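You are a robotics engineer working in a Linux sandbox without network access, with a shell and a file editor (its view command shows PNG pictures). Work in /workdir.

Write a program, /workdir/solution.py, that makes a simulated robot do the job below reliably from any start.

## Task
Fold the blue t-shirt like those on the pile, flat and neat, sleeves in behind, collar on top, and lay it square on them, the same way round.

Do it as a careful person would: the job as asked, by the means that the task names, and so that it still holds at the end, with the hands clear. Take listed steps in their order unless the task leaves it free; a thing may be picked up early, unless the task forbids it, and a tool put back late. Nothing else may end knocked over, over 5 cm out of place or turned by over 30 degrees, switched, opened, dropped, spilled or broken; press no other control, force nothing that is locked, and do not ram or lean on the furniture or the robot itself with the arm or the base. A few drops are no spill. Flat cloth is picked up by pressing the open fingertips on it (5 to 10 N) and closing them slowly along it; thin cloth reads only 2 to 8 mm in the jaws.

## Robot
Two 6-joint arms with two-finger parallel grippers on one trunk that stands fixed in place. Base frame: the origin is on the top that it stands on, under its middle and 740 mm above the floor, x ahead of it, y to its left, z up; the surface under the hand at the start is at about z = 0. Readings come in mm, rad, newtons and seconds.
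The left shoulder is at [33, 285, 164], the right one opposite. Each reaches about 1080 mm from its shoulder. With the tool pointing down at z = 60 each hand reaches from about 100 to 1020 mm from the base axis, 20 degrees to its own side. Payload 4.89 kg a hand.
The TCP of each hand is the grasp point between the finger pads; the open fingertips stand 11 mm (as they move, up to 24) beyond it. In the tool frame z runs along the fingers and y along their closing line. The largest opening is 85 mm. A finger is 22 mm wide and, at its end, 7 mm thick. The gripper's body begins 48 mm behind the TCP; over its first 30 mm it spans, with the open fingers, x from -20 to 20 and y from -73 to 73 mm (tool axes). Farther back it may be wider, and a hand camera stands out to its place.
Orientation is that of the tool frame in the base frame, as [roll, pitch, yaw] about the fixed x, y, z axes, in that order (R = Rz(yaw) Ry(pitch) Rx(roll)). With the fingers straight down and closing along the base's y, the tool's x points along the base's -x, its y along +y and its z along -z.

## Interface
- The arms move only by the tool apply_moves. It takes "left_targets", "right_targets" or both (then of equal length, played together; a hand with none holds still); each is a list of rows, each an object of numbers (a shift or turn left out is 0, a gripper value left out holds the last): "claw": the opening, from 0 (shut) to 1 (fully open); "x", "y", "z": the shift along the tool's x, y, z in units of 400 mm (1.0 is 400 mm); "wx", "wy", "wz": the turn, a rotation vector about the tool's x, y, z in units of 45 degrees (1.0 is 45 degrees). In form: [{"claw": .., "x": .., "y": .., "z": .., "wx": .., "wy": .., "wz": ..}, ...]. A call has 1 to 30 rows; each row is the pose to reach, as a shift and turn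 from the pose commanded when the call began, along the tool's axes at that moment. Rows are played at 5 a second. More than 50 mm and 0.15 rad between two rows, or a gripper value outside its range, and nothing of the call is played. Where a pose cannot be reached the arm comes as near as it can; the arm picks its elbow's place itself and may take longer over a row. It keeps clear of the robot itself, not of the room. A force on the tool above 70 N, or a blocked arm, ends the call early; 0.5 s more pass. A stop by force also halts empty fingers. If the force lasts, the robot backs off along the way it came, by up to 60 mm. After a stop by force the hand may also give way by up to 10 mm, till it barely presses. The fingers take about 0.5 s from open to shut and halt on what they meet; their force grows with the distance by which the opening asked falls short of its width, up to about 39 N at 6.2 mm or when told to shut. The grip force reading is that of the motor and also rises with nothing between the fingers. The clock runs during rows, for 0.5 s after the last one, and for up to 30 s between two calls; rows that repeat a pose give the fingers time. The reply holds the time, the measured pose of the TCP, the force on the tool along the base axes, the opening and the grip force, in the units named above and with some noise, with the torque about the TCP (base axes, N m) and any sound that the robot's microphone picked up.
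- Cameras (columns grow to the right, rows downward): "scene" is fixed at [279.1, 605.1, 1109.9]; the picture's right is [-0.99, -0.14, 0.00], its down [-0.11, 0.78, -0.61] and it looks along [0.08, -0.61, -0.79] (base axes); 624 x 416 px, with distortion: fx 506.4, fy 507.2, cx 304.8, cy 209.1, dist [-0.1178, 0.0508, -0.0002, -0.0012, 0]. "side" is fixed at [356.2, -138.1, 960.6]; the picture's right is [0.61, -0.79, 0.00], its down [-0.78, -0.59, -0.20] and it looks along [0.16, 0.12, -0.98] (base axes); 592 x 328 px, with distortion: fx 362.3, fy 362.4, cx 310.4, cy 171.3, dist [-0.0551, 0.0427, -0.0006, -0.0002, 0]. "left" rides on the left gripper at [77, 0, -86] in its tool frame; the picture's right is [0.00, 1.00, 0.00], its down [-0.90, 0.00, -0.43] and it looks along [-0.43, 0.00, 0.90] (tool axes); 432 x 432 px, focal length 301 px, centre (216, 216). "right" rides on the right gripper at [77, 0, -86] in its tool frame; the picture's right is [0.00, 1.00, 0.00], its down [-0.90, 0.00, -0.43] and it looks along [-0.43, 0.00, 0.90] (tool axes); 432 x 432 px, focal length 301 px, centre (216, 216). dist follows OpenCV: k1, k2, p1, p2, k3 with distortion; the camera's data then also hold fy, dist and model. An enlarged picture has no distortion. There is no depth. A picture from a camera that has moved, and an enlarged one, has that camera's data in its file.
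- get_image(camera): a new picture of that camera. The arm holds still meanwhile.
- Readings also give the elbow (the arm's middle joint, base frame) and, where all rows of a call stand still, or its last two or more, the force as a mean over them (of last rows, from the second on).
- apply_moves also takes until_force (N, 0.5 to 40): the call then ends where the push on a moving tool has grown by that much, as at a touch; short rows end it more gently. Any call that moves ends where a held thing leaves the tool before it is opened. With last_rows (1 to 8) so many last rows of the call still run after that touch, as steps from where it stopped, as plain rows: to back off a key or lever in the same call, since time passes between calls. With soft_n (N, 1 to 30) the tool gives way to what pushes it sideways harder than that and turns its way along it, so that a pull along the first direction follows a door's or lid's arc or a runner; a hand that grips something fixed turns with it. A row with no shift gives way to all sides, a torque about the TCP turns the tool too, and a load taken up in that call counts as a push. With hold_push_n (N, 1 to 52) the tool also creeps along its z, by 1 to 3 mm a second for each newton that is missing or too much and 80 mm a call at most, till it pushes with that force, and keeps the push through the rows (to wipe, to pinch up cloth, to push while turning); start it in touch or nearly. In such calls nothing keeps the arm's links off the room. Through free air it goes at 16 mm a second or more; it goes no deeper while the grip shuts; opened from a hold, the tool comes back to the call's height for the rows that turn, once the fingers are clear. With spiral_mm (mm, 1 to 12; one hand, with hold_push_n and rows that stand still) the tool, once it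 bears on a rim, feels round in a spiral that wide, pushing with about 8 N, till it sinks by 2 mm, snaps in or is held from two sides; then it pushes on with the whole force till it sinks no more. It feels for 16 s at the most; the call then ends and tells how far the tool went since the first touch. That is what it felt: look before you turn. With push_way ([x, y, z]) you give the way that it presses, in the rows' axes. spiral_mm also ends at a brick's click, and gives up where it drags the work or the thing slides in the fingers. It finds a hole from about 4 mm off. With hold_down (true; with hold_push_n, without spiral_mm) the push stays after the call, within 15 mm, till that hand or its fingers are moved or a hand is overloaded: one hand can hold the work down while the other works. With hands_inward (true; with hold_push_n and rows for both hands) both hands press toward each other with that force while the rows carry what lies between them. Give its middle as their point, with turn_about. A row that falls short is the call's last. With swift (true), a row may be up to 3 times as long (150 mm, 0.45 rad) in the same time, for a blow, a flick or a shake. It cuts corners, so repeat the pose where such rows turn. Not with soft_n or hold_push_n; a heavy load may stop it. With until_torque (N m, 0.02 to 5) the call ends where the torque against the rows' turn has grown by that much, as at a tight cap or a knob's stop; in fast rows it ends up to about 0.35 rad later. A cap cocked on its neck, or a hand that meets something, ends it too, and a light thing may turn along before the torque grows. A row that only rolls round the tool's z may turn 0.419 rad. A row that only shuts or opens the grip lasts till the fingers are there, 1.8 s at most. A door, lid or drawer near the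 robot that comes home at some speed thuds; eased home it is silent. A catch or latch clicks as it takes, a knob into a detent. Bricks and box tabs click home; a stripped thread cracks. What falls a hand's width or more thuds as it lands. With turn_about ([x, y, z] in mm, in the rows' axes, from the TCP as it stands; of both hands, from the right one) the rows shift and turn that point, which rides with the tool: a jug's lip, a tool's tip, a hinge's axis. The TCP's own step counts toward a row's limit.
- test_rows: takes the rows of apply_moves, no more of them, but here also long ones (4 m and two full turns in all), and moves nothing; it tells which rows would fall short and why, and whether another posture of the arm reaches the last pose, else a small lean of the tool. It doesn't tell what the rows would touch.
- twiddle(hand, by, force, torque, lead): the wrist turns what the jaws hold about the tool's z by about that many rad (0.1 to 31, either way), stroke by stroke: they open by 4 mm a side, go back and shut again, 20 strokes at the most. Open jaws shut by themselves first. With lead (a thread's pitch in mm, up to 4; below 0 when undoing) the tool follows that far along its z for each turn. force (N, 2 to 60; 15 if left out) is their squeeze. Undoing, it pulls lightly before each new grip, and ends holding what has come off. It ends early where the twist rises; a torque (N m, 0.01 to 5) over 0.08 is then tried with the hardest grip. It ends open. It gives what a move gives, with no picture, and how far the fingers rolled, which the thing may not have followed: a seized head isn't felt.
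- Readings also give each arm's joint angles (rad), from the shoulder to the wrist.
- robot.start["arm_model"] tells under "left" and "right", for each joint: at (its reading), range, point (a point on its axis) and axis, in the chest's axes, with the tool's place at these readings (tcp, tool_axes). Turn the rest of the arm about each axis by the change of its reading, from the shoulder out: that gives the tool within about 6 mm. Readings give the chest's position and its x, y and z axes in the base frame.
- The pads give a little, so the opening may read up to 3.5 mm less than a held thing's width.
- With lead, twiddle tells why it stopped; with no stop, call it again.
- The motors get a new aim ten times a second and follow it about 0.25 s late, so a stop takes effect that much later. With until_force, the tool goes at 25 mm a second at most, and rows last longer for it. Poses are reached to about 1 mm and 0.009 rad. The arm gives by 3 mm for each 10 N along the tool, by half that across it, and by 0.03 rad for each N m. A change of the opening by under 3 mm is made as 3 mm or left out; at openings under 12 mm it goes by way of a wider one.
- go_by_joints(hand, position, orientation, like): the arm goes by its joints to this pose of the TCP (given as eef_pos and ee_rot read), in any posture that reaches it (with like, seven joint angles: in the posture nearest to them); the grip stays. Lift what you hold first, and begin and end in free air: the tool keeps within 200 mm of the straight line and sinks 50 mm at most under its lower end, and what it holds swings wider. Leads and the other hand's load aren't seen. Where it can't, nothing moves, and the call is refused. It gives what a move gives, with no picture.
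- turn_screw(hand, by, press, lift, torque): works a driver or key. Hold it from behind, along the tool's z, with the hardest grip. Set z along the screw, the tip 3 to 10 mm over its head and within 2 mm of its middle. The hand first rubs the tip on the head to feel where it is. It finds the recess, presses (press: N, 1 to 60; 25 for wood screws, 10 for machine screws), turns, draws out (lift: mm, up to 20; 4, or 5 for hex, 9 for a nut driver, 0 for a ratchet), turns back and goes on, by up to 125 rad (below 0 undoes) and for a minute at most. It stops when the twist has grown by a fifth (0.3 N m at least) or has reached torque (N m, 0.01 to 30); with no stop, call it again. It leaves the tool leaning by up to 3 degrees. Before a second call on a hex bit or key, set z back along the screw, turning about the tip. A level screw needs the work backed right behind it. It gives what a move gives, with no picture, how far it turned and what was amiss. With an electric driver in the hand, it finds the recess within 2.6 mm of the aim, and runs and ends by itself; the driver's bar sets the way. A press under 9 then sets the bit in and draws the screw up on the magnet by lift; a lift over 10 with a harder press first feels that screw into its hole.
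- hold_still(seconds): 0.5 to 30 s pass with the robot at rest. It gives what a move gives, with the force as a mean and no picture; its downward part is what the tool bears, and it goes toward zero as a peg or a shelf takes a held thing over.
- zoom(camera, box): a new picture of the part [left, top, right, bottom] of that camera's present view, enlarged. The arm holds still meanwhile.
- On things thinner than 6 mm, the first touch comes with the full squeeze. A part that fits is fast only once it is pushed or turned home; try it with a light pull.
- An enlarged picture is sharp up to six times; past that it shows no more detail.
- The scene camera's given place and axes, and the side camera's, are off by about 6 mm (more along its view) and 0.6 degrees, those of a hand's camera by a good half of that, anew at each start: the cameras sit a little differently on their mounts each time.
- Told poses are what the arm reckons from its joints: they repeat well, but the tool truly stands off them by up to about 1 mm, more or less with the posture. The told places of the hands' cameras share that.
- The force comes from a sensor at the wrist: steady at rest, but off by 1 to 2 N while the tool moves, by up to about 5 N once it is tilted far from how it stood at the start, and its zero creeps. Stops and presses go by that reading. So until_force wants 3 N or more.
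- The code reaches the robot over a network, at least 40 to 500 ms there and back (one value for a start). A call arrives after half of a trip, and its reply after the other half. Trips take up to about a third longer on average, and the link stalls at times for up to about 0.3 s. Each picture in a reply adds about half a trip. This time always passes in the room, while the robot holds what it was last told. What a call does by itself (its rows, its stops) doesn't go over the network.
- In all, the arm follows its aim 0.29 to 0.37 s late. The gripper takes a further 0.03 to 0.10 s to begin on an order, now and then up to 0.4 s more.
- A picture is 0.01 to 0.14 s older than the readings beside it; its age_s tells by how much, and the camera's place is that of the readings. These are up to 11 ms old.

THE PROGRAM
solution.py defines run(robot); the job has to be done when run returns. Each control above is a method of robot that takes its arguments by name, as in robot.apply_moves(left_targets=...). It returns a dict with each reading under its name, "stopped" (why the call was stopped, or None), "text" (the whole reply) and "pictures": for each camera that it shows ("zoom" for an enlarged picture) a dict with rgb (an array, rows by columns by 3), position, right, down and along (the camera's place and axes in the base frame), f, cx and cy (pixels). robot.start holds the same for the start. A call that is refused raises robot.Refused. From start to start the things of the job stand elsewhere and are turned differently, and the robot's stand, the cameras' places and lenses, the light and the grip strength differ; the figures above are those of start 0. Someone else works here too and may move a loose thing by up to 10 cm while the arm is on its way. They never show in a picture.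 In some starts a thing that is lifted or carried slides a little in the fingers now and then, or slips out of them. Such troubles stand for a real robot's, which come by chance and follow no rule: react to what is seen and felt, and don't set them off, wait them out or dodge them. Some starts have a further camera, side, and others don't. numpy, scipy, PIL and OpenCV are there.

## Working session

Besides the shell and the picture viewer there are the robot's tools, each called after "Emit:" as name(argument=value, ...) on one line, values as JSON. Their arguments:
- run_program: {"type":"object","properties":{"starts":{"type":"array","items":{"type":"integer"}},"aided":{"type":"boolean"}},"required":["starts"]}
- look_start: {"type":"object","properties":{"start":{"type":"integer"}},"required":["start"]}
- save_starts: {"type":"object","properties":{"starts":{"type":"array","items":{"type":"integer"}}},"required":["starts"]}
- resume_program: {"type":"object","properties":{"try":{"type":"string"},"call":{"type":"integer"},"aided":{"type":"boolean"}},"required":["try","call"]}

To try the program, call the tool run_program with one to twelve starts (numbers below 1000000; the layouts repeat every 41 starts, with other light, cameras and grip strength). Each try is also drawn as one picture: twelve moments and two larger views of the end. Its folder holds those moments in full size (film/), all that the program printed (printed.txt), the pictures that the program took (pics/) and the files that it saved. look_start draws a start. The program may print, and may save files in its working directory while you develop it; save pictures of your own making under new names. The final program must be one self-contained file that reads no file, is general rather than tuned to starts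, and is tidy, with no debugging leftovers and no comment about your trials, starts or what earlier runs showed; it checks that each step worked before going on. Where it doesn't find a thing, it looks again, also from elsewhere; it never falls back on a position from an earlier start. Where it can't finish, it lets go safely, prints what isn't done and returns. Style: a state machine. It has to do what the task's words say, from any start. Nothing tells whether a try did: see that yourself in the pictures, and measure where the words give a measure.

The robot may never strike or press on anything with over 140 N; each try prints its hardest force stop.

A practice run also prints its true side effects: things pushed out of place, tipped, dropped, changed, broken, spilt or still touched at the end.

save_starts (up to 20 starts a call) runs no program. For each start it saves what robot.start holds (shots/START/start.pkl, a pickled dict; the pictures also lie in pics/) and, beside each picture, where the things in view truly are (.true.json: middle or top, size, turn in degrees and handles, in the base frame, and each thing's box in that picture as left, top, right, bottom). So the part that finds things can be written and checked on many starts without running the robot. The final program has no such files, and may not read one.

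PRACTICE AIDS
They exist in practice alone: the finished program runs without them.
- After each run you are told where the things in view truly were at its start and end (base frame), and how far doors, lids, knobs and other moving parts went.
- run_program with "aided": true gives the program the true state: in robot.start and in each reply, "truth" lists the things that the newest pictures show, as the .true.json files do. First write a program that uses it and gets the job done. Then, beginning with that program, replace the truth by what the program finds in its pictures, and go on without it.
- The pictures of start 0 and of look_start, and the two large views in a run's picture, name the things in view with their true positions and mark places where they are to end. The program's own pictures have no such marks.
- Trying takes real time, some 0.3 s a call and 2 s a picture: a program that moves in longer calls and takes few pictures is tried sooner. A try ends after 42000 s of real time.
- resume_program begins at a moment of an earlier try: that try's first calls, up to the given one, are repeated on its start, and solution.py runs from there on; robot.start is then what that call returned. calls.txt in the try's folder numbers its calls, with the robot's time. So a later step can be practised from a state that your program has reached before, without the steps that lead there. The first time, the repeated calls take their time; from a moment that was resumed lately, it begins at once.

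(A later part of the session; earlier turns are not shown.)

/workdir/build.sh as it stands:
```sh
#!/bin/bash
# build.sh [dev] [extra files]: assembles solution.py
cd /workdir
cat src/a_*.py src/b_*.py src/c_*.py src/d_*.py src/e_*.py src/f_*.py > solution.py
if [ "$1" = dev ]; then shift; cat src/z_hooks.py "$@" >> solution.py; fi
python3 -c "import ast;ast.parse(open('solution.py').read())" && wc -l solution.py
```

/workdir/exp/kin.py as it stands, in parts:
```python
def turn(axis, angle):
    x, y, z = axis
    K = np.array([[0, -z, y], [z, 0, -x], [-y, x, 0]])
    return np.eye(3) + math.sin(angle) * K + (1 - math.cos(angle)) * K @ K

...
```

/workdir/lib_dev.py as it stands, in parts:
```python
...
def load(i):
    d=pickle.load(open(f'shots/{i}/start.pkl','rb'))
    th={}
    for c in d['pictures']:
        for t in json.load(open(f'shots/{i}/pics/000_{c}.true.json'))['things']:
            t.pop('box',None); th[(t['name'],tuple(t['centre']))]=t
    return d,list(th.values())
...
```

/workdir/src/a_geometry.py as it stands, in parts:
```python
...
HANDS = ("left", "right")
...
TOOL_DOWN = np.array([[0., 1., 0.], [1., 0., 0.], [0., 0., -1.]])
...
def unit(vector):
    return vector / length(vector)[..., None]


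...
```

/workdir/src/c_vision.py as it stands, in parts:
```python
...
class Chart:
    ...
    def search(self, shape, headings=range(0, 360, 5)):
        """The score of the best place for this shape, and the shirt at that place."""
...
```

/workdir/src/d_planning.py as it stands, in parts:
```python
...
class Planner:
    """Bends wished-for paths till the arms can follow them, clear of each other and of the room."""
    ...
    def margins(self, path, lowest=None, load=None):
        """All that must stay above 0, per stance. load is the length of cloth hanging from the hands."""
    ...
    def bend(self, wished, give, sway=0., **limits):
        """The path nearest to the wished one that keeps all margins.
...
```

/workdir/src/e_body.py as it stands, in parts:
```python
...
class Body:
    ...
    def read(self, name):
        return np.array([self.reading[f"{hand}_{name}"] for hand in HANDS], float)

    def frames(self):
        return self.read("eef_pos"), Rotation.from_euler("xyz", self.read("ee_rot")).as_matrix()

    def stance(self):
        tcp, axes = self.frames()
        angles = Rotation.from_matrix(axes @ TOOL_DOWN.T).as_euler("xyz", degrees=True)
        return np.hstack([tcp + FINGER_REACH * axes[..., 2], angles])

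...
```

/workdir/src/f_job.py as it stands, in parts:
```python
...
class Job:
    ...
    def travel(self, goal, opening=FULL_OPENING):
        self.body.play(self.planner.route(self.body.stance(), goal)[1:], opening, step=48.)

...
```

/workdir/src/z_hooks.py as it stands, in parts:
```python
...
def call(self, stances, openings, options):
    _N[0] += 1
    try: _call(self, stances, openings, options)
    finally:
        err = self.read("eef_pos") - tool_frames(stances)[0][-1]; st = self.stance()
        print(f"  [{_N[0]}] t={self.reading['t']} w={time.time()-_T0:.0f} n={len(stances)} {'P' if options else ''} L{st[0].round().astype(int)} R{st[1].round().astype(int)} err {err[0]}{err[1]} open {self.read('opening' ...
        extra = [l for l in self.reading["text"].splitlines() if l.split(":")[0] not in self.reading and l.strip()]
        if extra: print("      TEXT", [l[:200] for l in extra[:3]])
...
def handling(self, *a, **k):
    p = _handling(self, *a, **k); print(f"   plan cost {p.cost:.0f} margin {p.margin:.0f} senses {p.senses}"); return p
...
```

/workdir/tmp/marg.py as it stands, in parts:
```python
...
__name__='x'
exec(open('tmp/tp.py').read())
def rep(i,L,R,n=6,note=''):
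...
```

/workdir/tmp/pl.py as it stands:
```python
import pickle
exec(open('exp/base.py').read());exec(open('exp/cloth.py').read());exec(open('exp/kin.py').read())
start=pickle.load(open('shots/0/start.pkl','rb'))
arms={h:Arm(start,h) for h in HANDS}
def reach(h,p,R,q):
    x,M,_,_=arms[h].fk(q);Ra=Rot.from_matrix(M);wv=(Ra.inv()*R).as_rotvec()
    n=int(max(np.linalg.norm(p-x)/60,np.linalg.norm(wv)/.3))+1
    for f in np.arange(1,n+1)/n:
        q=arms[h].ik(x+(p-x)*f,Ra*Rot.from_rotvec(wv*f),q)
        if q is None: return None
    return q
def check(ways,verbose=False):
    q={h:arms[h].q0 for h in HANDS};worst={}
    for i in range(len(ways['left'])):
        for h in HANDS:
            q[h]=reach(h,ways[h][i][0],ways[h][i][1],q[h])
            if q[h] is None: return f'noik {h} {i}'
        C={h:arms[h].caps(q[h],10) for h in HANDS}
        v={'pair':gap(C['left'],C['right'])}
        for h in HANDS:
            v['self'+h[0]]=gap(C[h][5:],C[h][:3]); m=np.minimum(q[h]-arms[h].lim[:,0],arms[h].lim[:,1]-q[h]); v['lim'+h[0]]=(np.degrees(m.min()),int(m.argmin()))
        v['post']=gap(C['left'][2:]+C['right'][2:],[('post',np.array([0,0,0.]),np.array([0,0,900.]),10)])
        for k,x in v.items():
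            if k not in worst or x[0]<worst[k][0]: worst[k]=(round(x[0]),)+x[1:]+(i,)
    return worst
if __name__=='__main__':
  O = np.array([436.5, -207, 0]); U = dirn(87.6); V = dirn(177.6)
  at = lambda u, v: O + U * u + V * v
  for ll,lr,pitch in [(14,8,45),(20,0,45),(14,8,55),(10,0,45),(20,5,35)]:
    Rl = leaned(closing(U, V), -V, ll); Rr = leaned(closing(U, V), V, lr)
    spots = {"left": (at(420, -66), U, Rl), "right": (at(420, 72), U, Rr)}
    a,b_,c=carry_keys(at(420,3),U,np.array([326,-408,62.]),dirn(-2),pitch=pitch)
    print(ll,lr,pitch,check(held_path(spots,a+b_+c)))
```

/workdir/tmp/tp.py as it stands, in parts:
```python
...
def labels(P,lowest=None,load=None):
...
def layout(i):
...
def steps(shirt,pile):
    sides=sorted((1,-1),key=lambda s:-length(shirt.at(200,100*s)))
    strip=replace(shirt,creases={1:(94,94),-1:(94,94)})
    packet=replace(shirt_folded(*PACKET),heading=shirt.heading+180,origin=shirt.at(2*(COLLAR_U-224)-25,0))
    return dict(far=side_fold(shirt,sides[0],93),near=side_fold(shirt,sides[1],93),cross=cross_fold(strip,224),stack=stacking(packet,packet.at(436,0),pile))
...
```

View /workdir/tmp/m1.png

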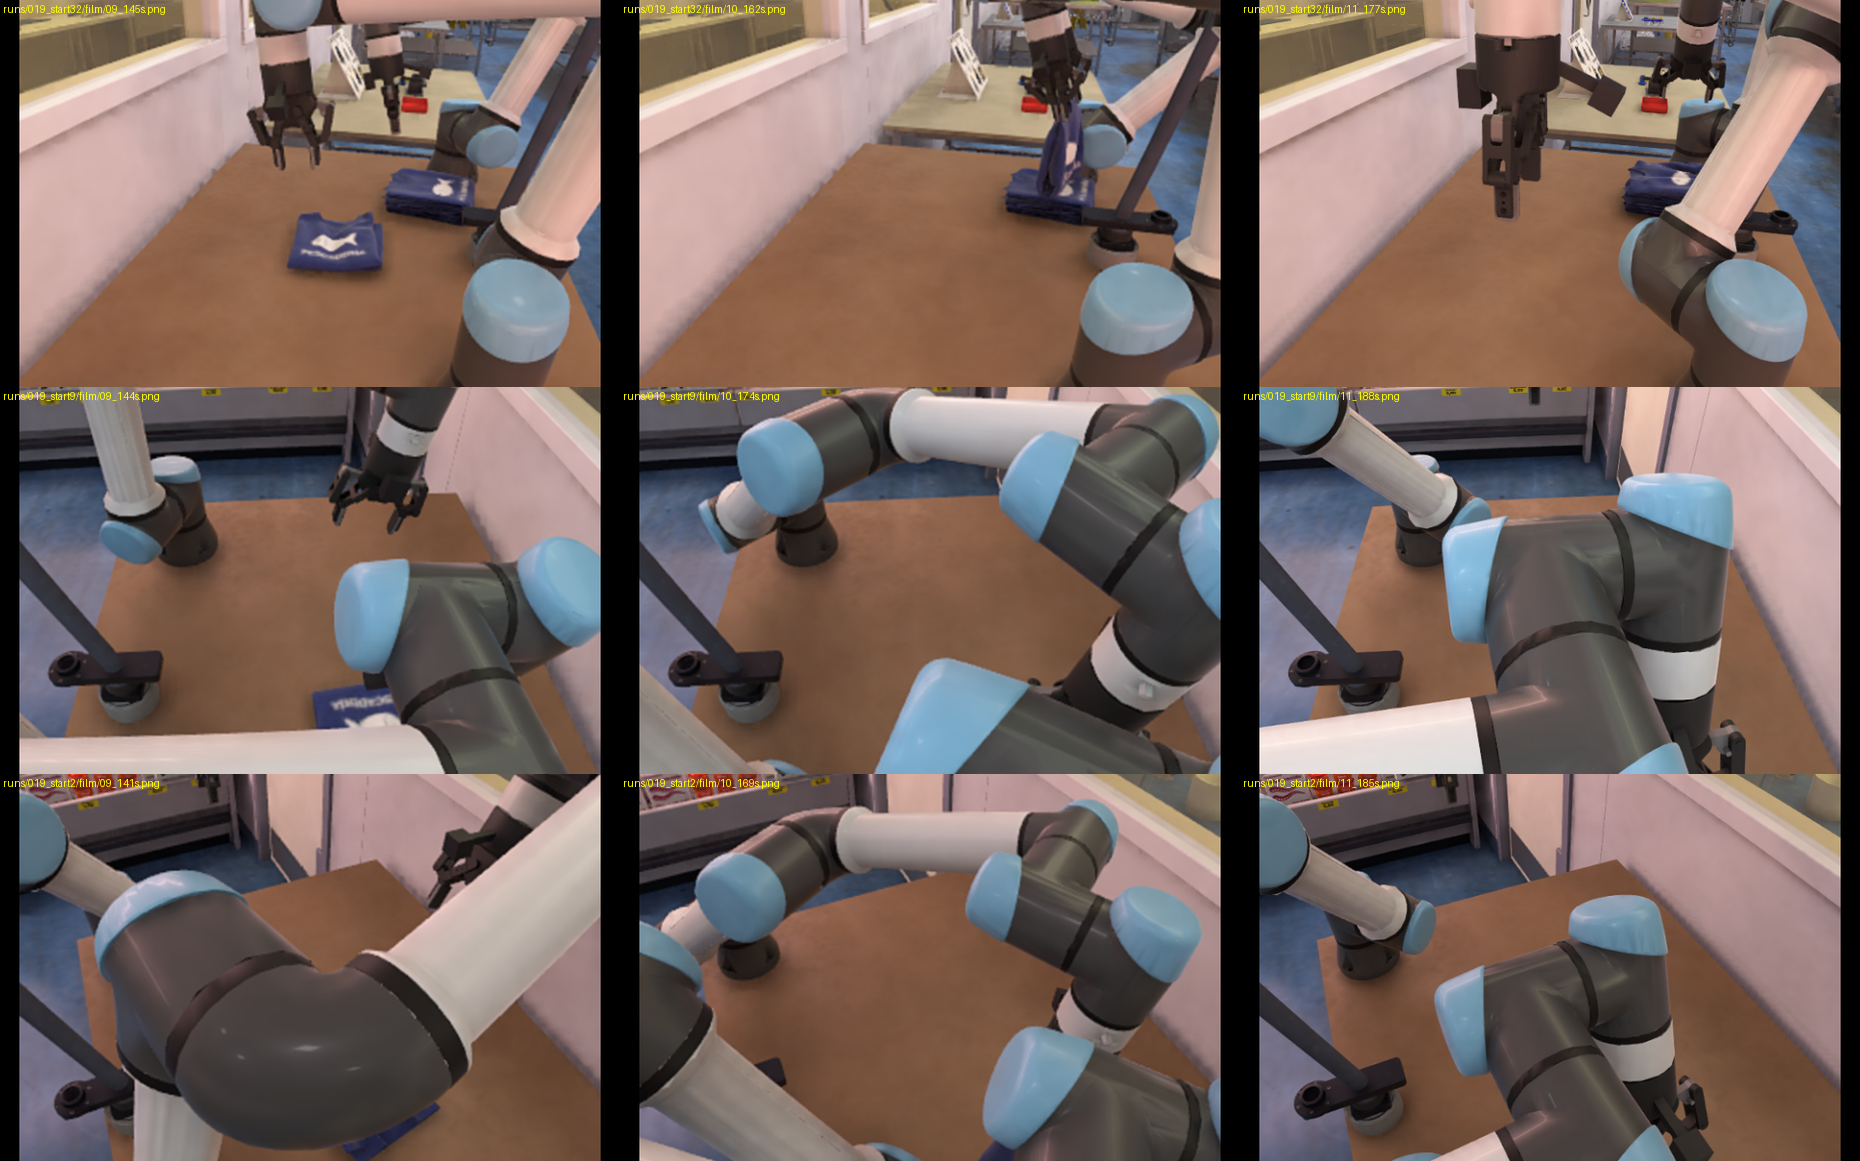

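```bash
cd /workdir && cat > tmp/mkprobe.py <<'E'
import sys
__name__='x'
exec(open('tmp/tp.py').read())
rng=np.random.default_rng(1); S=[]
for i in [0,2,4,7,19,24,27,32,37,11,15,25]:
    d,P,shirt,pile=layout(i)
    for n,h in steps(shirt,pile).items():
        if n=='far': continue
        p=P.handling(h.tracks,h.give,h.sway,load=h.load).path
        for r in rng.choice(len(p),1 if n=='near' else 3 if n=='stack' else 2,replace=False):
            s=p[r].copy(); s[:,2]+=max(95-s[:,2].min(),0); S.append(s.round(1).tolist())
print(len(S))
open('exp/e12.py','w').write('STANCES='+repr(S)+'''
import pickle
def choose(key): return dict(release=1)
def run(robot):
    job=Job(robot); P=job.planner; b=job.body; rng=np.random.default_rng(int(robot.start["left_eef_pos"][0]*10)); out=[]
    P.SELF_GAP=40.
    for a in P.arms: a.shortest+=45
    todo=[np.array(s) for s in STANCES]; part=int(rng.integers(1000))
    for s in [todo[i] for i in rng.permutation(len(todo))[:36]]:
        try:
            s=P.bend(s[None],np.array([20.,20.,10.,8.,8.,8.]),lowest=80.).path[0]
            job.travel(s,float(rng.choice([0,0,40])))
        except Setback as e:
            print("skip",e); continue
        s=b.stance(); tcp,axes=b.frames(); n=0
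        base=P.margins(s[None])[0]
        for _ in range(400):
            k=int(rng.integers(2)); shift=np.zeros(3); turn=np.zeros(3)
            if rng.random()<0.65: shift=unit(rng.normal(size=3)*(1,1,.5))*170
            else: turn=unit(rng.normal(size=3))*1.2
            sh=np.linspace(0,1,8)[:,None]
            ax=Rotation.from_rotvec(sh*turn).as_matrix()@axes[k]
            path=np.tile(s,(8,1,1)); path[:,k]=np.hstack([tcp[k]+sh*shift+24*ax[:,:,2],Rotation.from_matrix(ax@TOOL_DOWN.T).as_euler("xyz",degrees=True)])
            if P.margins(path).min()>-35 and rng.random()<0.93: continue
            row=dict(zip(("x","y","z","wx","wy","wz"),np.append(shift@axes[k]/400,turn@axes[k]/(math.pi/4)).tolist()))
            try: txt=robot.test_rows(**{HANDS[k]+"_targets":[row]})["text"]
            except robot.Refused as e: txt="refused "+str(e)
            out.append(dict(stance=s,tcp=tcp,axes=axes,k=k,shift=shift,turn=turn,text=txt,opening=b.read("opening"),q=b.read("joint angles")))
            n+=1
            if n>=22: break
        pickle.dump((out,{k:v for k,v in robot.start.items() if k!="pictures"}),open("probe.pkl","wb"))
    print("done",len(out))
''')
E
python3 tmp/mkprobe.py && python3 - <<'E'
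import re
p='/workdir/src/z_hooks.py'; s=open(p).read()
s=s.replace('''extra = [l for l in self.reading["text"].splitlines() if l.split(":")[0] not in self.reading and l.strip()]''','''extra = [l for l in self.reading["text"].splitlines() if l.split(":")[0] not in self.robot.start and l.strip()]''')
open(p,'w').write(s)
E
./build.sh dev exp/e12.py
```

```text
72
1127 solution.py
```

Emit:
run_program(starts=[0,1,3], aided=true)

```text
start 0: the program ran to its end; ended at 465 s after 807 calls; force stops 0; side effects: none; picture: runs/020_start0/film.png
truly, at the start (base frame, mm): blue t-shirt middle [446.0, 24.0, 2.0], its own corners (two of the hem, then the upper outer ends) [[603.0, -214.0, 2.0], [270.0, -200.0, 2.0], [199.0, 149.0, 3.0], [703.0, 128.0, 3.0]], the middle of its top edge [455.0, 227.0, 2.0], 100% lying open; folded blue t-shirt middle [324.0, -409.0, 52.0], turned -92.0 degrees; folded blue t-shirt middle [330.0, -404.0, 31.0], turned -90.0 degrees
truly, at the end (base frame, mm): blue t-shirt middle [446.0, 24.0, 2.0], its own corners (two of the hem, then the upper outer ends) [[603.0, -214.0, 2.0], [270.0, -200.0, 2.0], [199.0, 149.0, 3.0], [703.0, 128.0, 3.0]], the middle of its top edge [455.0, 227.0, 2.0], 100% lying open; folded blue t-shirt middle [324.0, -409.0, 52.0], turned -92.0 degrees; folded blue t-shirt middle [330.0, -404.0, 31.0], turned -90.0 degrees; folded blue t-shirt middle [324.0, -412.0, 10.0], turned -93.0 degrees
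 tool's z of: [0.698, -5.236]", "right joints allow a turn about the tool's z of: [3.84, -2.094]"]
  [52] t=401.2 w=434 n=22  L[520 -26 160  -4  18 -92] R[367 -26 154   0 -25  88] err [-0.2 -0.1  0.5][-0.5 -0.8 -0.7] open [39.9 39.9] Fz [0.  0.3]
      TEXT ["left joints allow a turn about the tool's z of: [0.524, -5.411]", "right joints allow a turn about the tool's z of: [2.443, -3.491]"]
  [53] t=412.0 w=445 n=20  L[446  37 216  -2   6  -3] R[341 -65 162   0 -22 117] err [-0.1 -0.3 -0.6][ 0.1 -0.1 -0.5] open [0. 0.] Fz [-0.6 -0.1]
      TEXT ["left joints allow a turn about the tool's z of: [1.92, -4.189]", "right joints allow a turn about the tool's z of: [3.142, -2.793]"]
  [54] t=416.9 w=450 n=20  L[373 100 216  -1  -5  85] R[ 315 -103  143    0  -20  145] err [0.3 0.4 0.6][-0.5 -0.2  0.2] open [0. 0.] Fz [0.7 0.1]
      TEXT ["left joints allow a turn about the tool's z of: [3.491, -2.443]", "right joints allow a turn about the tool's z of: [3.665, -2.269]"]
  [55] t=421.8 w=455 n=20  L[300 162 157   0 -17 174] R[ 290 -142   95    0  -16  174] err [ 0.2  0.1 -0.3][ 0.4 -0.2 -0.4] open [0. 0.] Fz [0.  0.3]
      TEXT ["left joints allow a turn about the tool's z of: [4.887, -1.222]", "right joints allow a turn about the tool's z of: [4.014, -1.92]"]
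  [56] t=433.0 w=468 n=22  L[ 362 -111  259   -2   -8   80] R[ 337 -337  241    0  -10  170] err [ 0.7 -0.4 -0.8][0.7 1.2 1.7] open [0. 0.] Fz [ 1.  -0.1]
      TEXT ["left joints allow a turn about the tool's z of: [3.665, -2.269]", "right joints allow a turn about the tool's z of: [4.538, -1.396]"]
  [57] t=438.4 w=474 n=22  L[ 422 -384  146   -4    1  -15] R[ 382 -535  144    0   -5  165] err [-0.3 -0.5  2.4][ 0.6 -0.4  0.1] open [0. 0.] Fz [0.4 0.6]
      TEXT ["left joints allow a turn about the tool's z of: [2.094, -3.84]", "right joints allow a turn about the tool's z of: [5.061, -1.047]"]
  [58] t=448.4 w=486 n=17  L[ 515 -175   95    0   32  -92] R[ 359 -170   95   -1  -33   87] err [-0.6  0.  -0.1][-0.9 -0.  -0.3] open [0. 0.] Fz [-0.3  0.1]
      TEXT ["left joints allow a turn about the tool's z of: [0.698, -5.236]", "right joints allow a turn about the tool's z of: [2.967, -2.967]"]
  [59] t=459.2 w=497 n=20  L[ 402 -348   95    0    0  -28] R[ 330 -486   94   -1    0  152] err [-0.3  0.4  0. ][ 0.4  0.1 -0.7] open [39.9 39.9] Fz [0.6 0.2]
      TEXT ["left joints allow a turn about the tool's z of: [1.92, -4.014]", "right joints allow a turn about the tool's z of: [4.887, -1.222]"]
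done 748

start 1: the program ran to its end; ended at 259 s after 778 calls; force stops 0; side effects: none; picture: runs/020_start1/film.png
truly, at the start (base frame, mm): blue t-shirt middle [395.0, 40.0, 2.0], its own corners (two of the hem, then the upper outer ends) [[601.0, -157.0, 2.0], [274.0, -218.0, 2.0], [126.0, 106.0, 3.0], [622.0, 200.0, 3.0]], the middle of its top edge [357.0, 239.0, 2.0], 100% lying open; folded blue t-shirt middle [410.0, -403.0, 52.0], turned -118.0 degrees; folded blue t-shirt middle [415.0, -397.0, 31.0], turned -117.0 degrees; folded blue t-shirt middle [407.0, -400.0, 10.0], turned -120.0 degrees
truly, at the end (base frame, mm): blue t-shirt middle [395.0, 40.0, 2.0], its own corners (two of the hem, then the upper outer ends) [[601.0, -157.0, 2.0], [274.0, -218.0, 2.0], [126.0, 106.0, 3.0], [622.0, 200.0, 3.0]], the middle of its top edge [357.0, 239.0, 2.0], 100% lying open; folded blue t-shirt middle [410.0, -403.0, 52.0], turned -118.0 degrees; folded blue t-shirt middle [415.0, -397.0, 31.0], turned -117.0 degrees; folded blue t-shirt middle [407.0, -400.0, 10.0], turned -120.0 degrees
of: [1.745, -4.363]", "right joints allow a turn about the tool's z of: [2.793, -3.142]"]
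  [45] t=223.7 w=271 n=17  L[467   5 136  -1   0  60] R[231 -95 159  -1 -13 118] err [-0.5  0.2 -0.1][-0.2 -0.3 -0.5] open [40. 40.] Fz [0.4 1.1]
      TEXT ["left joints allow a turn about the tool's z of: [2.967, -2.967]", "right joints allow a turn about the tool's z of: [2.967, -2.967]"]
  [46] t=227.8 w=274 n=17  L[442  20  98   0  -8 133] R[ 165 -129   95    0   -8  133] err [-0.1 -0.   0.6][ 0.2 -0.1  0.2] open [40. 40.] Fz [0.8 0.9]
      TEXT ["left joints allow a turn about the tool's z of: [4.363, -1.571]", "right joints allow a turn about the tool's z of: [3.142, -2.793]"]
  [47] t=232.9 w=280 n=13  L[ 458 -113  210    3    3   97] R[ 381 -248  256   -2   -5 -175] err [ 0.5  0.  -0.6][-0.6  0.2  0.7] open [40. 40.] Fz [-0.5  0.5]
      TEXT ["left joints allow a turn about the tool's z of: [3.84, -2.094]", "right joints allow a turn about the tool's z of: [4.538, -1.396]"]
  [48] t=236.8 w=283 n=12  L[ 490 -286  172    3   18   60] R[ 618 -364  181   -4   -1 -118] err [-0.1  0.4  0.9][-0.3  0.1  0.7] open [40. 40.] Fz [0.3 0.6]
      TEXT ["left joints allow a turn about the tool's z of: [3.142, -2.793]", "right joints allow a turn about the tool's z of: [5.76, -0.175]"]
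  [49] t=241.8 w=289 n=14  L[ 120 -125  190    3   17   -9] R[  91 -273  189    9    5  169] err [-0.7 -0.6  0.5][-0.6  1.3 -1.2] open [0. 0.] Fz [1.2 1.3]
      TEXT ["left joints allow a turn about the tool's z of: [2.269, -3.665]", "right joints allow a turn about the tool's z of: [3.665, -2.269]"]
  [50] t=248.9 w=299 n=24  L[ 324 -165  137  -15   15 -114] R[ 174  -92  136    0   13 -114] err [-0.2  0.1 -0.3][ 0.9  0.6 -0.2] open [0. 0.] Fz [1.3 1. ]
      TEXT ["left joints allow a turn about the tool's z of: [0.524, -5.585]", "right joints allow a turn about the tool's z of: [4.887, -1.047]"]
  [51] t=253.9 w=307 n=14  L[405 -82 175 -11  21 -75] R[ 271 -146  201   -4   -3 -170] err [-0.1  0.2 -0. ][ 0.2 -0.1  0.8] open [0. 0.] Fz [1.4 0.6]
      TEXT ["left joints allow a turn about the tool's z of: [0.873, -5.061]", "right joints allow a turn about the tool's z of: [4.189, -1.745]"]
  [52] t=257.2 w=310 n=13  L[483 -39 115   0  30 -43] R[ 378 -153  115    0  -29  137] err [-0.2  0.1  0.5][-0.3 -0.3 -0. ] open [0. 0.] Fz [2.  1.3]
      TEXT ["left joints allow a turn about the tool's z of: [1.396, -4.712]", "right joints allow a turn about the tool's z of: [3.84, -2.269]"]
done 726

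start 3: the program ran to its end; ended at 277 s after 732 calls; force stops 0; side effects: none; picture: runs/020_start3/film.png
truly, at the start (base frame, mm): blue t-shirt middle [374.0, 54.0, 2.0], its own corners (two of the hem, then the upper outer ends) [[584.0, -139.0, 2.0], [258.0, -207.0, 2.0], [103.0, 115.0, 3.0], [598.0, 218.0, 3.0]], the middle of its top edge [333.0, 252.0, 2.0], 100% lying open; folded blue t-shirt middle [400.0, -419.0, 52.0], turned -120.0 degrees; folded blue t-shirt middle [405.0, -414.0, 31.0], turned -119.0 degrees; folded blue t-shirt middle [397.0, -417.0, 10.0], turned -122.0 degrees
truly, at the end (base frame, mm): blue t-shirt middle [374.0, 54.0, 2.0], its own corners (two of the hem, then the upper outer ends) [[584.0, -139.0, 2.0], [258.0, -207.0, 2.0], [103.0, 115.0, 3.0], [598.0, 218.0, 3.0]], the middle of its top edge [333.0, 252.0, 2.0], 100% lying open; folded blue t-shirt middle [400.0, -419.0, 52.0], turned -120.0 degrees; folded blue t-shirt middle [405.0, -414.0, 31.0], turned -119.0 degrees; folded blue t-shirt middle [397.0, -417.0, 10.0], turned -122.0 degrees
low a turn about the tool's z of: [2.094, -3.84]", "right joints allow a turn about the tool's z of: [5.061, -0.873]"]
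  [43] t=235.1 w=263 n=12  L[ 518 -175   97   -2   13  -92] R[ 358 -172   94   -2  -15   87] err [ 1.1 -0.   1.4][-0.5 -0.3 -0.6] open [40. 40.] Fz [0.4 0.2]
      TEXT ["left joints allow a turn about the tool's z of: [0.524, -5.411]", "right joints allow a turn about the tool's z of: [2.793, -3.142]"]
  [44] t=239.4 w=268 n=6  L[ 436 -285   93   -3    5  -86] R[ 304 -245   97   -1  -15   71] err [-1.  -0.  -0.9][ 0.5  0.2 -0.9] open [0. 0.] Fz [0.5 0.4]
      TEXT ["left joints allow a turn about the tool's z of: [0.873, -5.061]", "right joints allow a turn about the tool's z of: [2.793, -3.316]"]
  [45] t=246.3 w=277 n=18  L[454 -59 229   6   0  -8] R[297 -35 225  -4 -14  69] err [-1.3  0.5 -0.1][-0.1 -0.4 -0.5] open [0. 0.] Fz [ 0.3 -0.1]
      TEXT ["left joints allow a turn about the tool's z of: [1.92, -4.014]", "right joints allow a turn about the tool's z of: [1.92, -4.014]"]
  [46] t=250.6 w=281 n=18  L[454 143  97  16  -7  67] R[320 209  95  -7 -10  65] err [ 0.4  0.1 -0.3][1.1 1.  1.4] open [0. 0.] Fz [0. 0.]
      TEXT ["left joints allow a turn about the tool's z of: [2.967, -2.967]", "right joints allow a turn about the tool's z of: [1.571, -4.363]"]
  [47] t=257.5 w=290 n=17  L[665 -13 237   9   3  60] R[522 -68 233  -2 -13 146] err [-0.8 -0.9  0.1][ 0.7 -0.  -0.9] open [0. 0.] Fz [-0.2  0.2]
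      TEXT ["left joints allow a turn about the tool's z of: [2.967, -3.142]", "right joints allow a turn about the tool's z of: [3.665, -2.269]"]
  [48] t=262.5 w=294 n=17  L[ 489 -286  170    4   17   61] R[ 618 -364  180   -4   -1 -118] err [-0.6  0.1 -0.6][ 0.   0.3 -0.3] open [0. 0.] Fz [0.1 0.2]
      TEXT ["left joints allow a turn about the tool's z of: [3.142, -2.793]", "right joints allow a turn about the tool's z of: [5.76, -0.175]"]
  [49] t=269.0 w=302 n=16  L[322 -73 260   2   9 118] R[ 415 -269  261   -2    0 -152] err [-0.4  1.1 -0.4][-0.4 -0.1  0.7] open [0. 0.] Fz [0.1 0. ]
      TEXT ["left joints allow a turn about the tool's z of: [4.189, -1.745]", "right joints allow a turn about the tool's z of: [5.061, -0.873]"]
  [50] t=273.8 w=306 n=16  L[155 137  95   0   0 174] R[ 212 -173   96    0    0  174] err [ 0.4 -0.6  0.2][-0.3  0.2  0.8] open [0. 0.] Fz [0.7 0.5]
      TEXT ["left joints allow a turn about the tool's z of: [5.236, -0.698]", "right joints allow a turn about the tool's z of: [3.84, -2.094]"]
done 682
```

```bash
cd /workdir && ls runs/020_start*/ && python3 - <<'E'
import pickle,re,collections
C=collections.Counter(); ex={}
for s in (0,1,3):
    out,st=pickle.load(open(f'runs/020_start{s}/probe.pkl','rb'))
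    for o in out:
        k=re.sub(r'-?\d+(\.\d+)?','#',o['text']); k=re.sub('left|right','H',k).split('; short')[0]; C[k]+=1; ex[k]=o['text']
for k,n in C.most_common(): print(n,k,'|||',ex[k][:230])
E
grep -h 'skip' runs/020_start*/printed.txt | sort | uniq -c; grep -h TEXT runs/020_start*/printed.txt | grep -v 'joints allow.*joints allow[^,]*,[^,]*$' | head
```

```text
runs/020_start0/:
calls.txt
film
film.png
pics
printed.txt
probe.pkl
solution.py

runs/020_start1/:
calls.txt
film
film.png
pics
printed.txt
probe.pkl
solution.py

runs/020_start3/:
calls.txt
film
film.png
pics
printed.txt
probe.pkl
solution.py
1017 H hand would fall short: row # (row #: the arm would meet the other arm ||| left hand would fall short: row 1 (row 1: the arm would meet the other arm; short by 0.0 mm and 0.646 rad; no clear posture reaches the last pose from here; it does with the tool turned by [-0.436, -0.279, 0.052] rad about the bas
422 every row is in reach ||| every row is in reach
387 H hand would fall short: row # (row #: joint # at its end (# is at the shoulder) ||| left hand would fall short: row 1 (row 1: joint 6 at its end (1 is at the shoulder); short by 1.0 mm and 0.244 rad; another posture of the arm reaches the last pose)
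316 H hand would fall short: row # (row #: the arm would meet the robot's body ||| right hand would fall short: row 1 (row 1: the arm would meet the robot's body; short by 81.0 mm and 0.0 rad; no clear posture reaches the last pose from here)
13 H hand would fall short: row # (row #: the arm can't take that pose from this posture ||| right hand would fall short: row 1 (row 1: the arm can't take that pose from this posture; short by 1.0 mm and 0.611 rad; no clear posture reaches the last pose from here; it does with the tool turned by [-0.035, -0.035, -0.262] r
1 H hand would fall short: row # (row #: the arm is stretched ||| left hand would fall short: row 1 (row 1: the arm is stretched; short by 0.0 mm and 0.908 rad; no clear posture reaches the last pose from here)
      3 skip a move fell short
      7 skip no free way for the arms
```

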